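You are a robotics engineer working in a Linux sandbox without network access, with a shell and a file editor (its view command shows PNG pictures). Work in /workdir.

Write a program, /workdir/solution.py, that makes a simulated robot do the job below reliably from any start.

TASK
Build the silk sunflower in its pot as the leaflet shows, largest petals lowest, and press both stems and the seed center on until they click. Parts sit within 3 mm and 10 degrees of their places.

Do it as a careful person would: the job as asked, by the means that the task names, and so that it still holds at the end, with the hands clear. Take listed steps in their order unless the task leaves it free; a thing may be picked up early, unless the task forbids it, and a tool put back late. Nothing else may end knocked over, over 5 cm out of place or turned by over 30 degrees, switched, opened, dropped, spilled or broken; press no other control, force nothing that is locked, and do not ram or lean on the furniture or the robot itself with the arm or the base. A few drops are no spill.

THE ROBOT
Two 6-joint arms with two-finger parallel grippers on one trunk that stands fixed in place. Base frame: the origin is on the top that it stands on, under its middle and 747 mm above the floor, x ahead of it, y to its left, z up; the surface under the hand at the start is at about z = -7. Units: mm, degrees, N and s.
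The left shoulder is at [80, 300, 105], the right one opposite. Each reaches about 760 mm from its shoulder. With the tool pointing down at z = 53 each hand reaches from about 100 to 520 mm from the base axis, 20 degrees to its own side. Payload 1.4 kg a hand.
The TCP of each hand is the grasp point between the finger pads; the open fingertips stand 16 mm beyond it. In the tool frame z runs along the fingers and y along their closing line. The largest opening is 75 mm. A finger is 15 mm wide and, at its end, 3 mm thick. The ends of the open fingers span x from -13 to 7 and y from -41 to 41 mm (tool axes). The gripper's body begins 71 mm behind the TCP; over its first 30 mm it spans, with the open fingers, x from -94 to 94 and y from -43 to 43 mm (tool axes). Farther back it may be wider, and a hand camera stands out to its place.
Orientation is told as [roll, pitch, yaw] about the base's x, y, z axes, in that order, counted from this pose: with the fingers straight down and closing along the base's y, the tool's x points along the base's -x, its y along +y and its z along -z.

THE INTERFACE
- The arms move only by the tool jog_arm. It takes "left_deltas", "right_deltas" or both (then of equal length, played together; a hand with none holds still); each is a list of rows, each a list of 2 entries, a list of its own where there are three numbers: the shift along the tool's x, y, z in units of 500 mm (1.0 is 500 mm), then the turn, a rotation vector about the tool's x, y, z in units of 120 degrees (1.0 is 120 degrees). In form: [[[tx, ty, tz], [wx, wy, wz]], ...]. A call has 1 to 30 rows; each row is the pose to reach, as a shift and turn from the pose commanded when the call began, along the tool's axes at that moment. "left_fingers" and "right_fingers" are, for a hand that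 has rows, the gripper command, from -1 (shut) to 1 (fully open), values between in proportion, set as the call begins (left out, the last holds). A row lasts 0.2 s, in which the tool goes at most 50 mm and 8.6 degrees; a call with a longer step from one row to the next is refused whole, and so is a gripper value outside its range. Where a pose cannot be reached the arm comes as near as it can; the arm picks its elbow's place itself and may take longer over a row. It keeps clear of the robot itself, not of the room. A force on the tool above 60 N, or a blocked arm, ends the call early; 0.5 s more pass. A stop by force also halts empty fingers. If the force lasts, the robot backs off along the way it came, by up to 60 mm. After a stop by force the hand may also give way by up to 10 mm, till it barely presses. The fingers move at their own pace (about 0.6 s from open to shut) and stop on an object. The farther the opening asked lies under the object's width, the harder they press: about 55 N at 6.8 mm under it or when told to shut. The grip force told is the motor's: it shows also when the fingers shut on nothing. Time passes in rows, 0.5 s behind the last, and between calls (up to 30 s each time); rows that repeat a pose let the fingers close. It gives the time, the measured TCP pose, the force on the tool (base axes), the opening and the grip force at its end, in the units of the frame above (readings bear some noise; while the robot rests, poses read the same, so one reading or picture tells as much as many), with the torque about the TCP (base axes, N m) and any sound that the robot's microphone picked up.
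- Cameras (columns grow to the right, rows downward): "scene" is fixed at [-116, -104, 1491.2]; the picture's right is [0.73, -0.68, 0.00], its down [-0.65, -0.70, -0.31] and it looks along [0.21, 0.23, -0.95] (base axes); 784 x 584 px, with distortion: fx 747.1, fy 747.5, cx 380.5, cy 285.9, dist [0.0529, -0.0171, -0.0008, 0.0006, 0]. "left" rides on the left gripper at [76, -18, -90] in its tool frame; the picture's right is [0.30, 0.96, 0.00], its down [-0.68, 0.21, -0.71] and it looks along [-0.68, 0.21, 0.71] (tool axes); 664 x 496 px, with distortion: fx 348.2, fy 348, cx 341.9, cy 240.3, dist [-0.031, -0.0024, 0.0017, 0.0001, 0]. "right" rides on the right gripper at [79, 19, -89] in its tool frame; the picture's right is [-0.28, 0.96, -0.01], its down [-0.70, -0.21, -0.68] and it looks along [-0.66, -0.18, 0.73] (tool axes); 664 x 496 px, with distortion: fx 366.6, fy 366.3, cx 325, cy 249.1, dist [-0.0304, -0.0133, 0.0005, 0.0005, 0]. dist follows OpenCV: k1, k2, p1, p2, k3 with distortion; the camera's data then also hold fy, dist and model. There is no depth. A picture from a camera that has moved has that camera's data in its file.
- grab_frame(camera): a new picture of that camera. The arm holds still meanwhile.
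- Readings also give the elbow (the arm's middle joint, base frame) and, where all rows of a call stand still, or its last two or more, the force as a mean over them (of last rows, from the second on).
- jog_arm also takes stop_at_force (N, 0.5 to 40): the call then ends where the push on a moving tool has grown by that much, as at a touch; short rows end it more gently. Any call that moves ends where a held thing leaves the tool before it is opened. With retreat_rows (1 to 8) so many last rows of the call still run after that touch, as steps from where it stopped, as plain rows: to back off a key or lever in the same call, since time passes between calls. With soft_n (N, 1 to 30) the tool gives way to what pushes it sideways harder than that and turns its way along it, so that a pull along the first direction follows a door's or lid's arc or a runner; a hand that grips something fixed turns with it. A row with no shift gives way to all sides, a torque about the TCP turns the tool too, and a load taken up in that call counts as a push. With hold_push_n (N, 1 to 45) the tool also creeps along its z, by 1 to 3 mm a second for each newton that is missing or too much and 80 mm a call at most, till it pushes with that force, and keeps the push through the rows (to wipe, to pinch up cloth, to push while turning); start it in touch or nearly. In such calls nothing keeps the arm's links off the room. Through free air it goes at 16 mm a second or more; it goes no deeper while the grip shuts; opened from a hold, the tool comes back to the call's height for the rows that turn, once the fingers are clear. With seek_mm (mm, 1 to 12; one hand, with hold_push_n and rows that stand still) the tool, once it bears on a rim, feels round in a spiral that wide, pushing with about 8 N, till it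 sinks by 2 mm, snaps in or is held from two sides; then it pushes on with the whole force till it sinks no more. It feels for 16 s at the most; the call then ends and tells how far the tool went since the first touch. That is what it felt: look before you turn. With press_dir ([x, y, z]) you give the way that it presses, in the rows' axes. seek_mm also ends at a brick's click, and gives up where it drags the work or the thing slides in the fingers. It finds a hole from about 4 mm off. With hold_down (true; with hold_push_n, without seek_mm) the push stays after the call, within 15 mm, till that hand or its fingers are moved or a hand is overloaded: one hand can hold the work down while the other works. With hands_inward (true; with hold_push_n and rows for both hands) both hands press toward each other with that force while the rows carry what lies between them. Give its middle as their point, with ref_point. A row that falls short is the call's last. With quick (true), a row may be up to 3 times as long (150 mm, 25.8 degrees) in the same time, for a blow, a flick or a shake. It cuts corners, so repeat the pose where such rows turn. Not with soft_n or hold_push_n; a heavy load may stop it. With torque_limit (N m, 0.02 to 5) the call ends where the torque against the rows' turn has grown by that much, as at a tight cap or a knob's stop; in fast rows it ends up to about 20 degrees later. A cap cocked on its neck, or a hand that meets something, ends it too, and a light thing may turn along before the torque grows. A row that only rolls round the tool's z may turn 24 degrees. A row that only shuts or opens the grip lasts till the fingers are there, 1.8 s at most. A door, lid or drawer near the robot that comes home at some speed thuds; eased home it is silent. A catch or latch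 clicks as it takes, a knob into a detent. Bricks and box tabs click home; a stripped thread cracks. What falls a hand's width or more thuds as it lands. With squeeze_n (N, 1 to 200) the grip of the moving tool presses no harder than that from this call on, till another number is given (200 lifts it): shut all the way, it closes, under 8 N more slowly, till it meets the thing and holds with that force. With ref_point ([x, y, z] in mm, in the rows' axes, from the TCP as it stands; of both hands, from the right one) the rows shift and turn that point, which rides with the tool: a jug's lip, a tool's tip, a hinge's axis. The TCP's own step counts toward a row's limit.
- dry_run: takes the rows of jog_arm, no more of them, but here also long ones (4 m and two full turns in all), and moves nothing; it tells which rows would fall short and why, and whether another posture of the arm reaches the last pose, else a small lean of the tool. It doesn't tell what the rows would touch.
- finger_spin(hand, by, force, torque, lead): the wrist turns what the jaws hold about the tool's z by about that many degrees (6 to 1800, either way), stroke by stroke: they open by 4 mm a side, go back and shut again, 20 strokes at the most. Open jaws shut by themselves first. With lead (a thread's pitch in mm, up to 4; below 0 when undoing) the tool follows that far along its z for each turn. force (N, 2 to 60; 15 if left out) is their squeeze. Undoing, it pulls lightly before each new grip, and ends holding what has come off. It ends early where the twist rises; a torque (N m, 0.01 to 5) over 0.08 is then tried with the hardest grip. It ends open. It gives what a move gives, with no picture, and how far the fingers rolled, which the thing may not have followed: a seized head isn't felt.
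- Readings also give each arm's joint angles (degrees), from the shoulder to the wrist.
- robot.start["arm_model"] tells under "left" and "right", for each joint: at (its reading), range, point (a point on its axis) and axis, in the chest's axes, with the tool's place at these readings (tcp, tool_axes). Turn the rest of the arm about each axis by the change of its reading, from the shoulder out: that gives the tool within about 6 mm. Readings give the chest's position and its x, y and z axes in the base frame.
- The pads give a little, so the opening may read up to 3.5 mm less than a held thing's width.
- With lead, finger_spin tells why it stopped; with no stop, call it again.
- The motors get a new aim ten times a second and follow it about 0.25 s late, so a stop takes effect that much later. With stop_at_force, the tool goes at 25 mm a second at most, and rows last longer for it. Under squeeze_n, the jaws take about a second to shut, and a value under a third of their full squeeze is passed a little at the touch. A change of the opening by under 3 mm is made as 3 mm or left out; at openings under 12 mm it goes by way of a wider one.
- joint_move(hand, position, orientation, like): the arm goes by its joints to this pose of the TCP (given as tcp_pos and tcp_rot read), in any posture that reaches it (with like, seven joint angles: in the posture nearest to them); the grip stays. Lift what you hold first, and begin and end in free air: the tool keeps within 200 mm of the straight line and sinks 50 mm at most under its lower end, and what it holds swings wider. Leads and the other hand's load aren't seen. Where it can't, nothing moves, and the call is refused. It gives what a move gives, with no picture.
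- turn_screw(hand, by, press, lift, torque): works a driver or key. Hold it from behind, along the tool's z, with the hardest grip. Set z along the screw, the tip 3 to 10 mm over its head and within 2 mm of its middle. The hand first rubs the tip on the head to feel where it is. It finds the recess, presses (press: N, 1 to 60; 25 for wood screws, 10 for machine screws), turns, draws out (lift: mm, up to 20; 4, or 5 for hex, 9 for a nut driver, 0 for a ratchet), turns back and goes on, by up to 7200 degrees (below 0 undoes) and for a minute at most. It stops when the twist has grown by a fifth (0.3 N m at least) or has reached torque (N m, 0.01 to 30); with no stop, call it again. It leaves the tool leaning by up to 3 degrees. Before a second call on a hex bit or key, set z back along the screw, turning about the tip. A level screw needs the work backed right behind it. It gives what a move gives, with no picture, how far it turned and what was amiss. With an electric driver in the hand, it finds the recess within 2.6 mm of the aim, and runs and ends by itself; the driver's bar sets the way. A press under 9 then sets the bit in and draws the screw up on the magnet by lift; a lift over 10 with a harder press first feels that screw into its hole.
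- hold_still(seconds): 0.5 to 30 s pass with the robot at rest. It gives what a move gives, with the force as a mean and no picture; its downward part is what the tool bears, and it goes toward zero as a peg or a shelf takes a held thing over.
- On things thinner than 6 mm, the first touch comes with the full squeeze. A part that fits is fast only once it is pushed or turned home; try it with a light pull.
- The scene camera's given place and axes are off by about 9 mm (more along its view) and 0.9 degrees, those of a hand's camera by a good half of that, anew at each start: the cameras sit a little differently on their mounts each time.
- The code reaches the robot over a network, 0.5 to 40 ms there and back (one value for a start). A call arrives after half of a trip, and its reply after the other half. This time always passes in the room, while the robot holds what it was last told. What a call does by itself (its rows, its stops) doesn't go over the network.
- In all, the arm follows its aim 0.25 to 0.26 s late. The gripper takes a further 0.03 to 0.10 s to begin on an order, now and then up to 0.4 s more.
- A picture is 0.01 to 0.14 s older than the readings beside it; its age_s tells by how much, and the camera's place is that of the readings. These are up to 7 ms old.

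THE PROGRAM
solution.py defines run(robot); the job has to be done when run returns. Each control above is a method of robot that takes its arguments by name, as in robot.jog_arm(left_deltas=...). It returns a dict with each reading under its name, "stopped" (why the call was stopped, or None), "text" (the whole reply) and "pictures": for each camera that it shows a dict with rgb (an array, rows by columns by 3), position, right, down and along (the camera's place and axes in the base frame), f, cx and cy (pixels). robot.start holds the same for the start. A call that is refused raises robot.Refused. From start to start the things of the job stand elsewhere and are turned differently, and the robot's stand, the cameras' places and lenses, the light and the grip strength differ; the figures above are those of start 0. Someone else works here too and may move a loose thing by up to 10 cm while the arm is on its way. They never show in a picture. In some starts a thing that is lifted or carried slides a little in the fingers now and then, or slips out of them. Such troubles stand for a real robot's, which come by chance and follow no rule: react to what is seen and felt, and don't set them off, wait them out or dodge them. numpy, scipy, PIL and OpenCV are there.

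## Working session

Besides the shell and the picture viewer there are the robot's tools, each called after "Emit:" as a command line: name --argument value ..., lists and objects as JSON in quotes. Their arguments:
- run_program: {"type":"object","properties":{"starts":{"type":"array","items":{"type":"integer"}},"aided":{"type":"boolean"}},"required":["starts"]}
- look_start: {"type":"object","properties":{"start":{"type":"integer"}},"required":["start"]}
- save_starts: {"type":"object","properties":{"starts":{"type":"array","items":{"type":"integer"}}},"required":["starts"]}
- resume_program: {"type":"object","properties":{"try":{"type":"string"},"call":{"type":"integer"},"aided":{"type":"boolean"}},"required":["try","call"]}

Start 0 reads:
t: 0.0
left_tcp_pos: [396.8, 294.6, 115.8]
left_tcp_rot: [-0.6, 0.8, 0.1]
left_force: [0.1, -0.3, 0.2]
left_ft_torque: [-0.01, -0.03, 0.02]
left_gripper_width: 75.0
left_grasp_force: 0.1
left_joint angles: [0.5, 25.2, 0.0, 76.1, 79.5, 89.3, 0.6]
left_elbow: [192.2, 298.9, 344.0]
right_tcp_pos: [397.5, -294.7, 120.6]
right_tcp_rot: [0.5, 1.5, -0.3]
right_force: [-0.7, 0.7, -0.7]
right_ft_torque: [0.04, -0.01, 0.0]
right_gripper_width: 75.0
right_grasp_force: 0.0
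right_joint angles: [0.5, 26.1, 0.0, 73.7, 81.7, 89.5, 0.8]
right_elbow: [195.9, -299.0, 341.9]
chest position: [-0.2, -0.1, 105.0]
chest axes: [[1.0, 0.0, 0.0], [0.0, 1.0, 0.0], [0.0, 0.0, 1.0]]
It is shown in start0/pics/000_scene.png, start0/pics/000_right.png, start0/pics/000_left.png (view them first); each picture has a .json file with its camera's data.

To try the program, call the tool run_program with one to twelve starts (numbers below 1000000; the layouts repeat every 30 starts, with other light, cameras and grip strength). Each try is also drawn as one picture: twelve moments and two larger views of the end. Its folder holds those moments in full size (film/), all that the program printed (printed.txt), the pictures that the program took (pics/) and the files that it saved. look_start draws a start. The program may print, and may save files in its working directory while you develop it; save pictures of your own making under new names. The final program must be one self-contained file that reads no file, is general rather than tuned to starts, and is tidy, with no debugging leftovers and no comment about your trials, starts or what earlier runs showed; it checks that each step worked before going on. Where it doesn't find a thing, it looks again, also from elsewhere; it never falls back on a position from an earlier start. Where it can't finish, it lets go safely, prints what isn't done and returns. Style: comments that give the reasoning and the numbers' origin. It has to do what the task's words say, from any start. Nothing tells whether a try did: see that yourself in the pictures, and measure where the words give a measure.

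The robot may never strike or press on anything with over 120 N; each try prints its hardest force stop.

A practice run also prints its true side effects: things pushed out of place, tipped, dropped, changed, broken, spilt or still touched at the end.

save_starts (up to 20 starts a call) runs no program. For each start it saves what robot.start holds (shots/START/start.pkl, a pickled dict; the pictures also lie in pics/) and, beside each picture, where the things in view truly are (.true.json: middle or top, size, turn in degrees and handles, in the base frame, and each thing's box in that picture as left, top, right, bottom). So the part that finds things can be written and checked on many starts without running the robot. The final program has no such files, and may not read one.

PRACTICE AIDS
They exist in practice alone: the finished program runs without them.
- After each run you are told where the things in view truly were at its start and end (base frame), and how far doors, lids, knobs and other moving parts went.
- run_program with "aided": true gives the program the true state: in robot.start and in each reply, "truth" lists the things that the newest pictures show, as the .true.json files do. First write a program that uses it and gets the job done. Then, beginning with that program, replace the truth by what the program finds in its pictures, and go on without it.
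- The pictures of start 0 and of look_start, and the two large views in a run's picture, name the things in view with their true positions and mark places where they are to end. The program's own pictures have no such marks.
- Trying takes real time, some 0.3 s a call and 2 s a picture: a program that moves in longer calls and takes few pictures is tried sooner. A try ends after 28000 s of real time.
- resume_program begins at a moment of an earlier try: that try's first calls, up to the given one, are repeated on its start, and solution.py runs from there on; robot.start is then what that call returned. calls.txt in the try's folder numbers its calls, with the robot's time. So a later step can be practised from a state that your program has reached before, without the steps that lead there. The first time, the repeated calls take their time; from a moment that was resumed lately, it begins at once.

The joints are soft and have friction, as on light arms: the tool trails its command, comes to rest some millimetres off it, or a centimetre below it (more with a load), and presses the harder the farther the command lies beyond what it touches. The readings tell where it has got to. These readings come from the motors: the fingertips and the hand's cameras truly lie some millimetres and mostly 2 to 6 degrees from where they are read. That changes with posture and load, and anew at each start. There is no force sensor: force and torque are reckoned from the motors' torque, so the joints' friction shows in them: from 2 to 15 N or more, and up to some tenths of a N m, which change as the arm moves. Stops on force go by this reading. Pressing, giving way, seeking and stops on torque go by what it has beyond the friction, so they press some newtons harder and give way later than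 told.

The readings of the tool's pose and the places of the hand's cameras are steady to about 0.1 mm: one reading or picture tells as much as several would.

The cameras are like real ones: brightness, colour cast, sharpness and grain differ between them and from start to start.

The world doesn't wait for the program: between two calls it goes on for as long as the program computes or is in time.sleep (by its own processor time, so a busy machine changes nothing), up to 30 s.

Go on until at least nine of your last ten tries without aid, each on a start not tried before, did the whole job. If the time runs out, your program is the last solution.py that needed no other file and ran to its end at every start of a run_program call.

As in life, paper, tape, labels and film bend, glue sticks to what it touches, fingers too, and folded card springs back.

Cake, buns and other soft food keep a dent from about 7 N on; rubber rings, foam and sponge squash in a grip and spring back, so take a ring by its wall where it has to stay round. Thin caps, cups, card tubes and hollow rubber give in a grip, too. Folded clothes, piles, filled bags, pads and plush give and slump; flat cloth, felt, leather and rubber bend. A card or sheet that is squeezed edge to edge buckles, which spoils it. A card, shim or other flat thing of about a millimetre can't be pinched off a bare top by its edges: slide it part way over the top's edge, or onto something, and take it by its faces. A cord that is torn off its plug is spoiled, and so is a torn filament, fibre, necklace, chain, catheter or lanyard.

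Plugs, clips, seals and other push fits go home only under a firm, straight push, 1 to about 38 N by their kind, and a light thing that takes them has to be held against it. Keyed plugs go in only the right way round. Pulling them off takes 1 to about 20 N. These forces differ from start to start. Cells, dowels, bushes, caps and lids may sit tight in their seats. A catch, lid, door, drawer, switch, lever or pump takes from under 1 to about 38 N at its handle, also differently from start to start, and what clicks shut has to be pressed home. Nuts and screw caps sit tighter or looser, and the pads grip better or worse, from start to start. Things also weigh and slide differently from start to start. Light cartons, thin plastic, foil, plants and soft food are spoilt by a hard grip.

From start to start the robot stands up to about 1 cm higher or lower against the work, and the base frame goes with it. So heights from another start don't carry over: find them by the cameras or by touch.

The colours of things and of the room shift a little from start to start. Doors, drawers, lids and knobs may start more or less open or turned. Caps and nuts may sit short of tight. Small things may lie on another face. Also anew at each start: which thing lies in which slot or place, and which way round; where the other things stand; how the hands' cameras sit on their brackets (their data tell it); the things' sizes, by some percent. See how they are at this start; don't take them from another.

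```bash
cd /workdir; ls -laR . | head -50; cat start0/pics/*.json; nproc; free -g; python3 -c "import cv2, scipy, numpy; print(cv2.__version__, scipy.__version__, numpy.__version__)"
```

```text
.:
total 16
drwxr-xr-x  4 agent agent 4096 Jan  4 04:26 .
drwxr-xr-x 22 root  root  4096 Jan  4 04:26 ..
drwxr-xr-x  2 agent agent 4096 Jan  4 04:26 pics
drwxr-xr-x  3 agent agent 4096 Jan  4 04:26 start0

./pics:
total 8
drwxr-xr-x 2 agent agent 4096 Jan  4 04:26 .
drwxr-xr-x 4 agent agent 4096 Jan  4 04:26 ..

./start0:
total 12
drwxr-xr-x 3 agent agent 4096 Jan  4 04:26 .
drwxr-xr-x 4 agent agent 4096 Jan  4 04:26 ..
drwxr-xr-x 2 agent agent 4096 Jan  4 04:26 pics

./start0/pics:
total 1508
drwxr-xr-x 2 agent agent   4096 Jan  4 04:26 .
drwxr-xr-x 3 agent agent   4096 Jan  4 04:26 ..
-rw-r--r-- 1 agent agent    274 Jan  1  1970 000_left.json
-rw-r--r-- 1 agent agent 400143 Jan  1  1970 000_left.png
-rw-r--r-- 1 agent agent    276 Jan  1  1970 000_right.json
-rw-r--r-- 1 agent agent 470701 Jan  1  1970 000_right.png
-rw-r--r-- 1 agent agent    277 Jan  1  1970 000_scene.json
-rw-r--r-- 1 agent agent 651185 Jan  1  1970 000_scene.png
{"position": [321.6, 276.5, 207.4], "right": [-0.2964, 0.9551, -0.0057], "down": [0.6852, 0.2168, 0.6953], "along": [0.6653, 0.2023, -0.7187], "f": 348.2, "cx": 341.9, "cy": 240.3, "fy": 348.0, "dist": [-0.031, -0.0024, 0.0017, 0.0001, 0], "model": "radial", "age_s": 0.117}{"position": [320.6, -277.3, 212.7], "right": [0.2867, 0.9579, 0.0148], "down": [0.7149, -0.2243, 0.6622], "along": [0.6377, -0.1793, -0.7492], "f": 366.6, "cx": 325.0, "cy": 249.1, "fy": 366.3, "dist": [-0.0304, -0.0133, 0.0005, 0.0005, 0], "model": "radial", "age_s": 0.119}{"position": [-116.0, -104.0, 1491.2], "right": [0.7323, -0.6809, 0.0], "down": [-0.6466, -0.6954, -0.3134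], "along": [0.2134, 0.2295, -0.9496], "f": 747.1, "cx": 380.5, "cy": 285.9, "fy": 747.5, "dist": [0.0529, -0.0171, -0.0008, 0.0006, 0], "model": "radial", "age_s": 0.133}2
               total        used        free      shared  buff/cache   available
Mem:               3           0           3           0           0           3
Swap:              0           0           0
4.12.0 1.16.1 2.3.5
```

View /workdir/start0/pics/000_scene.png

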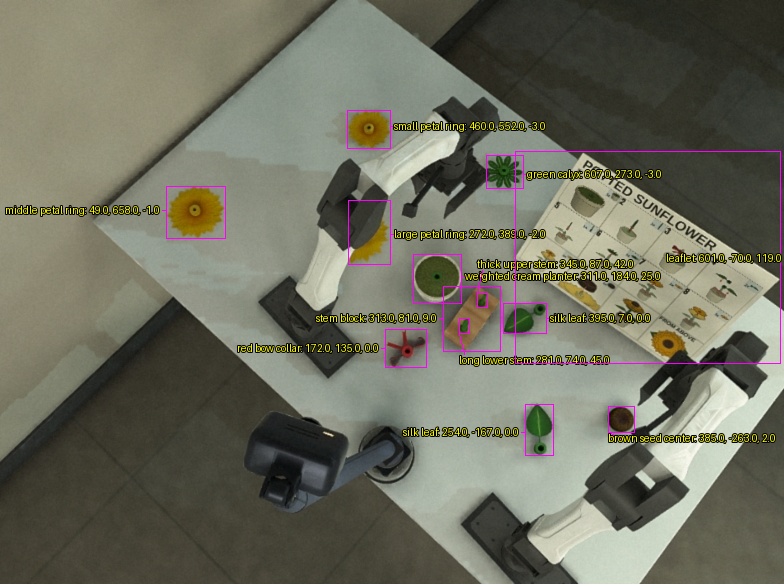

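View /workdir/start0/pics/000_right.png

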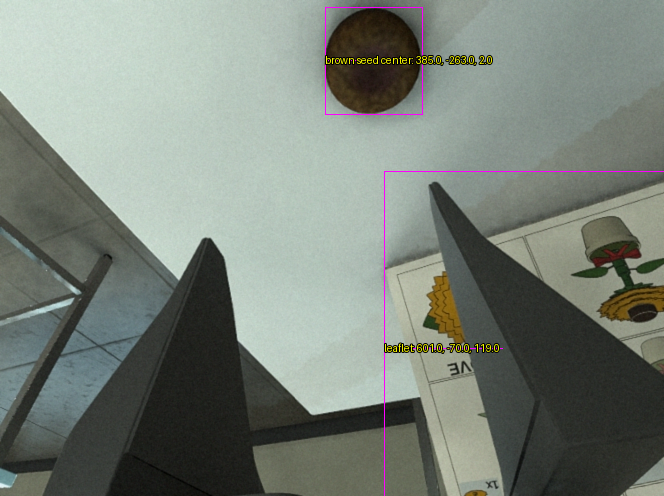

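View /workdir/start0/pics/000_left.png

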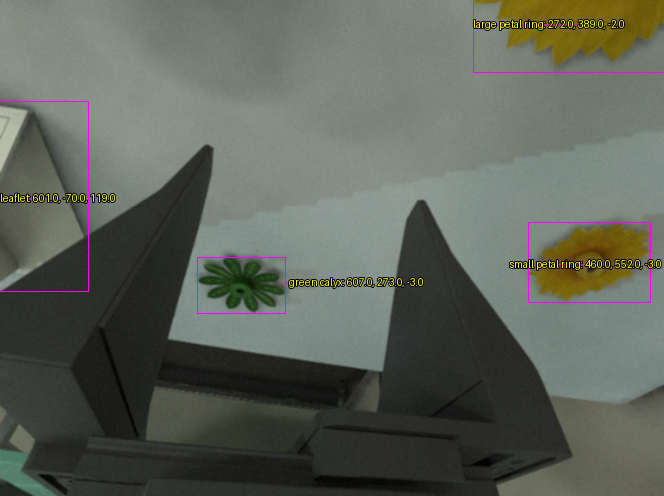

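Emit:
save_starts --starts '[0,1,2,3,4,5,6,7,8,9,10,11,12,13,14,15,16,17,18,19]'

```text
shots/0: start.pkl, pics/000_scene.true.json, pics/000_right.true.json, pics/000_left.true.json
shots/1: start.pkl, pics/000_scene.true.json, pics/000_right.true.json, pics/000_left.true.json
shots/2: start.pkl, pics/000_scene.true.json, pics/000_right.true.json, pics/000_left.true.json
shots/3: start.pkl, pics/000_scene.true.json, pics/000_right.true.json, pics/000_left.true.json
shots/4: start.pkl, pics/000_scene.true.json, pics/000_right.true.json, pics/000_left.true.json
shots/5: start.pkl, pics/000_scene.true.json, pics/000_right.true.json, pics/000_left.true.json
shots/6: start.pkl, pics/000_scene.true.json, pics/000_right.true.json, pics/000_left.true.json
shots/7: start.pkl, pics/000_scene.true.json, pics/000_right.true.json, pics/000_left.true.json
shots/8: start.pkl, pics/000_scene.true.json, pics/000_right.true.json, pics/000_left.true.json
shots/9: start.pkl, pics/000_scene.true.json, pics/000_right.true.json, pics/000_left.true.json
shots/10: start.pkl, pics/000_scene.true.json, pics/000_right.true.json, pics/000_left.true.json
shots/11: start.pkl, pics/000_scene.true.json, pics/000_right.true.json, pics/000_left.true.json
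shots/12: start.pkl, pics/000_scene.true.json, pics/000_right.true.json, pics/000_left.true.json
shots/13: start.pkl, pics/000_scene.true.json, pics/000_right.true.json, pics/000_left.true.json
shots/14: start.pkl, pics/000_scene.true.json, pics/000_right.true.json, pics/000_left.true.json
shots/15: start.pkl, pics/000_scene.true.json, pics/000_right.true.json, pics/000_left.true.json
shots/16: start.pkl, pics/000_scene.true.json, pics/000_right.true.json, pics/000_left.true.json
shots/17: start.pkl, pics/000_scene.true.json, pics/000_right.true.json, pics/000_left.true.json
shots/18: start.pkl, pics/000_scene.true.json, pics/000_right.true.json, pics/000_left.true.json
shots/19: start.pkl, pics/000_scene.true.json, pics/000_right.true.json, pics/000_left.true.json
```

Emit:
look_start --start 1

```text
t: 0.0
left_tcp_pos: [398.6, 294.5, 115.3]
left_tcp_rot: [-0.6, 0.4, 0.1]
left_force: [0.2, 0.4, -0.3]
left_ft_torque: [-0.01, -0.01, -0.03]
left_gripper_width: 74.9
left_grasp_force: 0.1
left_joint angles: [0.5, 25.1, 0.0, 76.0, 79.2, 89.4, 0.6]
left_elbow: [192.2, 298.8, 344.0]
right_tcp_pos: [397.7, -293.9, 120.7]
right_tcp_rot: [0.8, 1.3, -0.1]
right_force: [0.4, 0.3, -0.1]
right_ft_torque: [-0.01, 0.0, -0.04]
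right_gripper_width: 74.9
right_grasp_force: 0.1
right_joint angles: [0.5, 25.9, 0.0, 73.9, 81.5, 89.2, 0.6]
right_elbow: [195.0, -299.0, 342.0]
chest position: [0.0, -0.0, 105.1]
chest axes: [[1.0, 0.0, 0.0], [0.0, 1.0, 0.0], [0.0, 0.0, 1.0]]
pictures: runs/002_start1/pics/000_scene.png, runs/002_start1/pics/000_right.png, runs/002_start1/pics/000_left.png
```

Emit:
save_starts --starts '[20,21,22,23,24,25,26,27,28,29,30,31,32,33,34,35,36,37,38,39]'

```text
shots/20: start.pkl, pics/000_scene.true.json, pics/000_right.true.json, pics/000_left.true.json
shots/21: start.pkl, pics/000_scene.true.json, pics/000_right.true.json, pics/000_left.true.json
shots/22: start.pkl, pics/000_scene.true.json, pics/000_right.true.json, pics/000_left.true.json
shots/23: start.pkl, pics/000_scene.true.json, pics/000_right.true.json, pics/000_left.true.json
shots/24: start.pkl, pics/000_scene.true.json, pics/000_right.true.json, pics/000_left.true.json
shots/25: start.pkl, pics/000_scene.true.json, pics/000_right.true.json, pics/000_left.true.json
shots/26: start.pkl, pics/000_scene.true.json, pics/000_right.true.json, pics/000_left.true.json
shots/27: start.pkl, pics/000_scene.true.json, pics/000_right.true.json, pics/000_left.true.json
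shots/28: start.pkl, pics/000_scene.true.json, pics/000_right.true.json, pics/000_left.true.json
shots/29: start.pkl, pics/000_scene.true.json, pics/000_right.true.json, pics/000_left.true.json
shots/30: start.pkl, pics/000_scene.true.json, pics/000_right.true.json, pics/000_left.true.json
shots/31: start.pkl, pics/000_scene.true.json, pics/000_right.true.json, pics/000_left.true.json
shots/32: start.pkl, pics/000_scene.true.json, pics/000_right.true.json, pics/000_left.true.json
shots/33: start.pkl, pics/000_scene.true.json, pics/000_right.true.json, pics/000_left.true.json
shots/34: start.pkl, pics/000_scene.true.json, pics/000_right.true.json, pics/000_left.true.json
shots/35: start.pkl, pics/000_scene.true.json, pics/000_right.true.json, pics/000_left.true.json
shots/36: start.pkl, pics/000_scene.true.json, pics/000_right.true.json, pics/000_left.true.json
shots/37: start.pkl, pics/000_scene.true.json, pics/000_right.true.json, pics/000_left.true.json
shots/38: start.pkl, pics/000_scene.true.json, pics/000_right.true.json, pics/000_left.true.json
shots/39: start.pkl, pics/000_scene.true.json, pics/000_right.true.json, pics/000_left.true.json
```

```bash
cd /workdir; ls -R shots/0; cat shots/0/pics/000_scene.true.json; echo; python3 -c "
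import pickle
s=pickle.load(open('shots/0/start.pkl','rb'))
for k,v in s.items():
    if k=='pictures':
        for c,p in v.items(): print(c,{a:(b if a!='rgb' else b.shape) for a,b in p.items()})
    else: print(k,repr(v))
"
```

```text
shots/0:
pics
start.pkl

shots/0/pics:
000_left.json
000_left.png
000_left.true.json
000_right.json
000_right.png
000_right.true.json
000_scene.json
000_scene.png
000_scene.true.json
{"time_s": 0.0, "things": [{"name": "weighted cream planter", "centre": [311.0, 184.0, 25.0], "size": [97.0, 97.0, 65.0], "yaw": 102.0, "tilt": 0, "foot_top_z": [-7.0, 58.0], "box": [413, 254, 461, 303]}, {"name": "red bow collar", "centre": [172.0, 135.0, 0.0], "size": [84.0, 52.0, 15.0], "yaw": 174.0, "tilt": 0, "foot_top_z": [-7.0, 7.0], "box": [385, 329, 426, 367]}, {"name": "silk leaf", "centre": [395.0, 7.0, 0.0], "size": [100.0, 53.0, 15.0], "yaw": 168.0, "tilt": 0, "foot_top_z": [-7.0, 7.0], "box": [503, 303, 546, 333]}, {"name": "silk leaf", "centre": [254.0, -167.0, 0.0], "size": [100.0, 53.0, 15.0], "yaw": 46.0, "tilt": 0, "foot_top_z": [-7.0, 7.0], "box": [525, 404, 553, 455]}, {"name": "green calyx", "centre": [607.0, 273.0, -3.0], "size": [82.0, 78.0, 9.0], "yaw": -117.0, "tilt": 0, "foot_top_z": [-9.0, 2.0], "box": [486, 155, 523, 188]}, {"name": "large petal ring", "centre": [272.0, 389.0, -2.0], "size": [142.0, 136.0, 18.0], "yaw": -112.0, "tilt": 0, "foot_top_z": [-9.0, 5.0], "box": [348, 200, 390, 264]}, {"name": "middle petal ring", "centre": [49.0, 658.0, -1.0], "size": [121.0, 115.0, 13.0], "yaw": -124.0, "tilt": 0, "foot_top_z": [-8.0, 6.0], "box": [166, 186, 225, 238]}, {"name": "small petal ring", "centre": [460.0, 552.0, -3.0], "size": [96.0, 91.0, 11.0], "yaw": 92.0, "tilt": 0, "foot_top_z": [-9.0, 4.0], "box": [347, 110, 390, 148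]}, {"name": "long lower stem", "centre": [281.0, 74.0, 45.0], "size": [17.0, 17.0, 93.0], "yaw": -127.0, "tilt": 0, "foot_top_z": [-2.0, 91.0], "box": [459, 318, 469, 333]}, {"name": "thick upper stem", "centre": [345.0, 87.0, 42.0], "size": [15.0, 15.0, 88.0], "yaw": 120.0, "tilt": 0, "foot_top_z": [-2.0, 86.0], "box": [477, 293, 487, 307]}, {"name": "brown seed center", "centre": [385.0, -263.0, 2.0], "size": [48.0, 48.0, 19.0], "yaw": -175.0, "tilt": 0, "foot_top_z": [-7.0, 12.0], "box": [608, 406, 634, 432]}, {"name": "stem block", "centre": [313.0, 81.0, 9.0], "size": [56.0, 121.0, 33.0], "yaw": -79.0, "tilt": 0, "foot_top_z": [-7.0, 26.0], "box": [443, 286, 500, 351]}, {"name": "leaflet", "centre": [601.0, -70.0, 119.0], "size": [401.0, 184.0, 253.0], "yaw": -81.0, "tilt": 0, "foot_top_z": [-7.0, 246.0], "box": [515, 151, 780, 363]}]}
stopped None
text 't: 0.0\nleft_tcp_pos: [396.8, 294.6, 115.8]\nleft_tcp_rot: [-0.6, 0.8, 0.1]\nleft_force: [0.1, -0.3, 0.2]\nleft_ft_torque: [-0.01, -0.03, 0.02]\nleft_gripper_width: 75.0\nleft_grasp_force: 0.1\nleft_joint angles: [0.5, 25.2, 0.0, 76.1, 79.5, 89.3, 0.6]\nleft_elbow: [192.2, 298.9, 344.0]\nright_tcp_pos: [397.5, -294.7, 120.6]\nright_tcp_rot: [0.5, 1.5, -0.3]\nright_force: [-0.7, 0.7, -0.7]\nright_ft_torque: [0.04, -0.01, 0.0]\nright_gripper_width: 75.0\nright_grasp_force: 0.0\nright_joint angles: [0.5, 26.1, 0.0, 73.7, 81.7, 89.5, 0.8]\nright_elbow: [195.9, -299.0, 341.9]\nchest position: [-0.2, -0.1, 105.0]\nchest axes: [[1.0, 0.0, 0.0], [0.0, 1.0, 0.0], [0.0, 0.0, 1.0]]'
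t 0.0
left_tcp_pos [396.8, 294.6, 115.8]
left_tcp_rot [-0.6, 0.8, 0.1]
left_force [0.1, -0.3, 0.2]
left_ft_torque [-0.01, -0.03, 0.02]
left_gripper_width 75.0
left_grasp_force 0.1
left_joint angles [0.5, 25.2, 0.0, 76.1, 79.5, 89.3, 0.6]
left_elbow [192.2, 298.9, 344.0]
right_tcp_pos [397.5, -294.7, 120.6]
right_tcp_rot [0.5, 1.5, -0.3]
right_force [-0.7, 0.7, -0.7]
right_ft_torque [0.04, -0.01, 0.0]
right_gripper_width 75.0
right_grasp_force 0.0
right_joint angles [0.5, 26.1, 0.0, 73.7, 81.7, 89.5, 0.8]
right_elbow [195.9, -299.0, 341.9]
chest position [-0.2, -0.1, 105.0]
chest axes [[1.0, 0.0, 0.0], [0.0, 1.0, 0.0], [0.0, 0.0, 1.0]]
scene {'position': array([-116. , -104. , 1491.2]), 'right': array([ 0.7323, -0.6809,  0.    ]), 'down': array([-0.6466, -0.6954, -0.3134]), 'along': array([ 0.2134,  0.2295, -0.9496]), 'f': 747.1, 'cx': 380.5, 'cy': 285.9, 'fy': 747.5, 'dist': array([ 0.0529, -0.0171, -0.0008,  0.0006,  0.    ]), 'model': 'radial', 'age_s': 0.133, 'rgb': (584, 784, 3)}
right {'position': array([ 320.6, -277.3,  212.7]), 'right': array([0.2867, 0.9579, 0.0148]), 'down': array([ 0.7149, -0.2243,  0.6622]), 'along': array([ 0.6377, -0.1793, -0.7492]), 'f': 366.6, 'cx': 325.0, 'cy': 249.1, 'fy': 366.3, 'dist': array([-0.0304, -0.0133,  0.0005,  0.0005,  0.    ]), 'model': 'radial', 'age_s': 0.119, 'rgb': (496, 664, 3)}
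left {'position': array([321.6, 276.5, 207.4]), 'right': array([-0.2964,  0.9551, -0.0057]), 'down': array([0.6852, 0.2168, 0.6953]), 'along': array([ 0.6653,  0.2023, -0.7187]), 'f': 348.2, 'cx': 341.9, 'cy': 240.3, 'fy': 348.0, 'dist': array([-0.031 , -0.0024,  0.0017,  0.0001,  0.    ]), 'model': 'radial', 'age_s': 0.117, 'rgb': (496, 664, 3)}
arm_model {'left': {'at': [0.52, 25.15, 0.0, 76.07, 79.55, 89.34, 0.59], 'range': [[-148.0, 173.0], [-88.0, 118.0], [0.0, 0.0], [2.0, 175.0], [-88.0, 88.0], [2.0, 178.0], [-118.0, 118.0]], 'point': [[60.0, 300.0, -40.9], [80.0, 299.8, 0.0], [80.0, 299.8, 0.0], [192.2, 298.8, 239.0], [444.2, 296.5, 250.2], [482.7, 296.2, 175.6], [442.7, 296.2, 140.9]], 'axis': [[0.0, 0.0, -1.0], [0.009, 1.0, 0.0], [0.0, 0.0, 0.0], [0.009, 1.0, 0.0], [0.009, 1.0, 0.0], [0.9999, -0.009, -0.0135], [0.0136, 0.0114, 0.9998]], 'slides': [False, False, False, False, False, False, False], 'tcp': [396.9, 294.6, 10.5], 'tool_axes': [[-0.9999, -0.0013, 0.0136], [-0.0015, 0.9999, -0.0113], [-0.0136, -0.0114, -0.9998]]}, 'right': {'at': [0.53, 26.1, 0.0, 73.7, 81.69, 89.48, 0.79], 'range': [[-148.0, 173.0], [-88.0, 118.0], [0.0, 0.0], [2.0, 175.0], [-88.0, 88.0], [2.0, 178.0], [-118.0, 118.0]], 'point': [[60.0, -300.0, -40.9], [80.0, -299.8, 0.0], [80.0, -299.8, 0.0], [196.1, -298.7, 237.1], [447.8, -296.4, 254.5], [485.3, -296.1, 179.5], [444.9, -296.1, 145.3]], 'axis': [[0.0, 0.0, 1.0], [-0.0092, 1.0, 0.0], [0.0, 0.0, 0.0], [-0.0092, 1.0, 0.0], [-0.0092, 1.0, 0.0], [-0.9996, -0.0092, 0.0261], [-0.0262, 0.0089, -0.9996]], 'slides': [False, False, False, False, False, False, False], 'tcp': [397.5, -294.8, 15.5], 'tool_axes': [[-0.9996, 0.0046, 0.0262], [0.0048, 1.0, 0.0087], [-0.0262, 0.0089, -0.9996]]}}
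```

View /workdir/runs/002_start1/pics/000_scene.png

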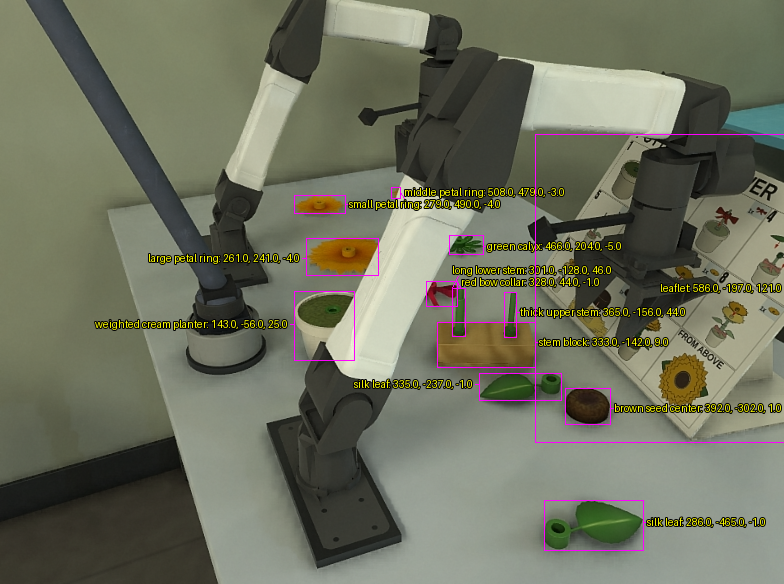

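```bash
cd /workdir; mkdir -p dev viz; cat > dev/mont.py <<'E'
import pickle, json, cv2, numpy as np
ims=[]
for s in range(40):
    st=pickle.load(open(f'shots/{s}/start.pkl','rb'))
    p=st['pictures']['scene']
    print(s,p['rgb'].shape,p['position'],p['along'],p['f'],[ (st['pictures'][h]['rgb'].shape[:2],st['pictures'][h]['f']) for h in('left','right')], st['left_tcp_pos'],st['right_tcp_pos'])
    im=cv2.resize(p['rgb'][:,:,::-1],(520,390),interpolation=cv2.INTER_AREA).copy()
    cv2.putText(im,str(s),(5,25),0,1,(0,0,255),2)
    ims.append(im)
for k in range(0,36,12):
    cv2.imwrite(f'viz/m{k}.png',np.vstack([np.hstack(ims[k+i*3:k+i*3+3]) for i in range(4)]))
E
python3 dev/mont.py
```

```text
0 (584, 784, 3) [-116.  -104.  1491.2] [ 0.2134  0.2295 -0.9496] 747.1 [((496, 664), 348.2), ((496, 664), 366.6)] [396.8, 294.6, 115.8] [397.5, -294.7, 120.6]
1 (584, 784, 3) [ -80.1 -870.3  541.4] [ 0.3124  0.8138 -0.49  ] 699.5 [((496, 664), 300.5), ((496, 664), 377.6)] [398.6, 294.5, 115.3] [397.7, -293.9, 120.7]
2 (584, 784, 3) [-298.8  519.9  902.4] [ 0.4963 -0.397  -0.7721] 732.8 [((496, 664), 328.4), ((496, 664), 331.8)] [398.0, 294.2, 115.9] [399.1, -294.5, 120.3]
3 (584, 784, 3) [-131.1 -320.8 1456.7] [ 0.2846  0.2209 -0.9329] 702.8 [((496, 664), 336.9), ((496, 664), 313.5)] [399.2, 294.4, 111.8] [398.1, -295.1, 126.3]
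4 (584, 784, 3) [-179.6  525.1 1003.2] [ 0.4898 -0.3651 -0.7917] 650.3 [((496, 664), 328.8), ((496, 664), 340.2)] [398.5, 294.4, 111.4] [400.1, -294.3, 118.7]
5 (584, 784, 3) [ -20.8  204.9 1202.4] [ 0.1288 -0.0094 -0.9916] 594.0 [((496, 664), 320.1), ((496, 664), 346.2)] [396.4, 295.2, 115.4] [398.6, -295.4, 120.1]
6 (584, 784, 3) [-188.5  253.9 1110.7] [ 0.3152 -0.0192 -0.9488] 670.4 [((496, 664), 338.8), ((496, 664), 343.7)] [398.5, 294.9, 115.6] [398.2, -294.4, 120.4]
7 (584, 784, 3) [-105.   -12.2 1152.9] [ 0.3059  0.1791 -0.9351] 606.4 [((496, 664), 391.1), ((496, 664), 346.4)] [398.1, 293.8, 107.8] [399.4, -294.8, 119.7]
8 (584, 784, 3) [-310.3  -80.3 1461.9] [ 0.3498  0.038  -0.936 ] 813.1 [((496, 664), 342.9), ((496, 664), 358.1)] [396.5, 295.1, 115.0] [398.1, -294.3, 120.0]
9 (584, 784, 3) [ 108.   346.4 1166.4] [ 0.086  -0.087  -0.9925] 487.8 [((496, 664), 322.2), ((496, 664), 364.3)] [396.5, 294.5, 129.8] [394.2, -294.4, 128.0]
10 (584, 784, 3) [  79.4  105.6 1017.8] [ 0.2506 -0.1602 -0.9548] 694.6 [((496, 664), 358.4), ((496, 664), 310.4)] [394.6, 294.5, 115.2] [398.7, -294.5, 120.4]
11 (584, 784, 3) [  -7.  -209.9 1046.9] [ 0.2366  0.126  -0.9634] 638.5 [((496, 664), 369.9), ((496, 664), 377.6)] [397.4, 295.2, 114.5] [400.4, -295.0, 119.8]
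12 (584, 784, 3) [-173.4  632.6 1000.7] [ 0.3052 -0.3712 -0.8769] 534.9 [((496, 664), 342.9), ((496, 664), 298.6)] [398.3, 294.8, 115.1] [398.1, -294.5, 119.7]
13 (584, 784, 3) [ -51.7  293.1 1085.2] [ 0.2995 -0.1184 -0.9467] 657.1 [((496, 664), 315.5), ((496, 664), 387.0)] [205.3, 519.8, 115.2] [399.0, -295.2, 119.8]
14 (584, 784, 3) [-151.5 -426.1  866.3] [ 0.3779  0.5272 -0.7611] 775.1 [((496, 664), 344.4), ((496, 664), 351.5)] [397.9, 295.0, 115.3] [397.4, -294.4, 119.5]
15 (584, 784, 3) [  25.   167.2 1223. ] [ 0.1515 -0.0036 -0.9884] 663.7 [((496, 664), 329.8), ((496, 664), 306.3)] [398.3, 294.2, 125.5] [394.0, -294.2, 126.8]
16 (584, 784, 3) [-271.5 -676.7 1079.8] [ 0.3443  0.5946 -0.7266] 789.2 [((496, 664), 321.5), ((496, 664), 290.7)] [395.2, 294.4, 115.8] [398.6, -294.1, 120.4]
17 (584, 784, 3) [-169.3  126.6 1450.7] [ 0.2959  0.0625 -0.9532] 813.1 [((496, 664), 314.0), ((496, 664), 318.1)] [397.3, 295.0, 115.5] [398.3, -294.5, 120.1]
18 (584, 784, 3) [-268.6  596.7  953.9] [ 0.4215 -0.3331 -0.8434] 526.7 [((496, 664), 371.1), ((496, 664), 330.3)] [397.8, 294.2, 115.6] [397.6, -295.2, 120.3]
19 (584, 784, 3) [ -234.1 -1078.1   693.4] [ 0.438   0.764  -0.4738] 813.1 [((496, 664), 302.9), ((496, 664), 312.6)] [398.1, 294.0, 115.0] [399.2, -294.5, 120.1]
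20 (584, 784, 3) [-237.   180.2 1385. ] [ 0.3609 -0.0241 -0.9323] 805.0 [((496, 664), 370.6), ((496, 664), 331.6)] [398.2, 294.1, 115.7] [398.5, -294.6, 120.6]
21 (584, 784, 3) [-195.6 -411.8  978.7] [ 0.3926  0.2984 -0.87  ] 606.9 [((496, 664), 320.9), ((496, 664), 331.4)] [397.4, 294.2, 130.8] [396.4, -295.2, 127.3]
22 (584, 784, 3) [  80.5  341.8 1222.8] [ 0.0865 -0.1149 -0.9896] 511.7 [((496, 664), 315.5), ((496, 664), 332.4)] [397.2, 294.4, 125.1] [397.9, -294.8, 125.4]
23 (584, 784, 3) [-128.9   85.4 1480.5] [ 0.263   0.0853 -0.961 ] 813.1 [((496, 664), 333.5), ((496, 664), 328.0)] [397.4, 294.5, 116.2] [397.4, -294.9, 121.7]
24 (584, 784, 3) [  79.  -137.2 1106.3] [ 0.218  -0.0151 -0.9758] 692.6 [((496, 664), 302.7), ((496, 664), 364.9)] [399.1, 295.0, 123.4] [161.3, -541.7, 124.8]
25 (584, 784, 3) [   7.5   52.1 1213.2] [ 0.1511  0.2061 -0.9668] 612.6 [((496, 664), 353.3), ((496, 664), 355.9)] [397.8, 295.2, 115.2] [399.0, -294.4, 120.5]
26 (584, 784, 3) [-206.3 -312.9 1444.6] [ 0.3571  0.1244 -0.9258] 797.1 [((496, 664), 330.0), ((496, 664), 294.9)] [394.9, 295.4, 115.9] [398.1, -294.1, 120.4]
27 (584, 784, 3) [-355.7  560.2  913. ] [ 0.4668 -0.3994 -0.789 ] 583.1 [((496, 664), 349.2), ((496, 664), 324.7)] [397.6, 294.9, 115.3] [398.1, -295.2, 120.3]
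28 (584, 784, 3) [ 140.9 -800.4  490.7] [ 0.2062  0.8727 -0.4425] 649.6 [((496, 664), 354.4), ((496, 664), 355.8)] [391.9, 294.6, 110.4] [398.8, -294.6, 125.1]
29 (584, 784, 3) [  14.9  123.  1133.1] [ 0.1824  0.0099 -0.9832] 713.3 [((496, 664), 348.0), ((496, 664), 322.1)] [397.1, 295.6, 133.4] [397.5, -295.0, 126.2]
30 (584, 784, 3) [-200.   175.9 1503.9] [ 0.2748  0.0322 -0.961 ] 789.2 [((496, 664), 305.3), ((496, 664), 379.2)] [397.1, 294.1, 115.6] [397.4, -294.9, 120.4]
31 (584, 784, 3) [-257.8   57.2 1453.4] [ 0.4096  0.0014 -0.9123] 813.1 [((496, 664), 321.2), ((496, 664), 358.7)] [398.5, 294.6, 115.3] [398.0, -294.0, 120.6]
32 (584, 784, 3) [-193.3  448.1 1008. ] [ 0.4009 -0.3362 -0.8522] 725.8 [((496, 664), 311.8), ((496, 664), 328.6)] [397.5, 294.1, 115.9] [398.9, -294.6, 120.0]
33 (584, 784, 3) [-155.8 -362.6 1438.1] [ 0.301   0.2459 -0.9214] 708.8 [((496, 664), 303.0), ((496, 664), 363.3)] [398.9, 294.4, 111.9] [398.4, -295.1, 126.5]
34 (584, 784, 3) [ 109.3 -482.3  999.1] [ 0.1554  0.5262 -0.8361] 509.4 [((496, 664), 344.7), ((496, 664), 322.1)] [398.0, 294.3, 111.1] [400.1, -294.4, 118.5]
35 (584, 784, 3) [-119.9 -450.7  932. ] [ 0.3133  0.5829 -0.7497] 805.0 [((496, 664), 339.3), ((496, 664), 369.2)] [396.5, 295.3, 115.4] [398.5, -295.3, 119.9]
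36 (584, 784, 3) [-182.7  306.6 1106.8] [ 0.2882 -0.0653 -0.9553] 702.0 [((496, 664), 338.0), ((496, 664), 330.7)] [398.9, 294.8, 115.7] [398.5, -294.5, 120.4]
37 (584, 784, 3) [  14.7   46.3 1198. ] [ 0.1925  0.1237 -0.9735] 585.0 [((496, 664), 389.8), ((496, 664), 324.6)] [398.1, 294.1, 107.7] [399.7, -294.6, 119.7]
38 (584, 784, 3) [ -72.5 -152.3 1172. ] [ 0.2074  0.0995 -0.9732] 579.5 [((496, 664), 334.6), ((496, 664), 351.7)] [396.2, 295.2, 115.1] [397.8, -294.3, 120.0]
39 (584, 784, 3) [ 110.8  355.1 1164.7] [ 0.0848 -0.0971 -0.9917] 484.7 [((496, 664), 359.1), ((496, 664), 379.1)] [396.6, 294.4, 129.8] [394.2, -294.3, 127.8]
```

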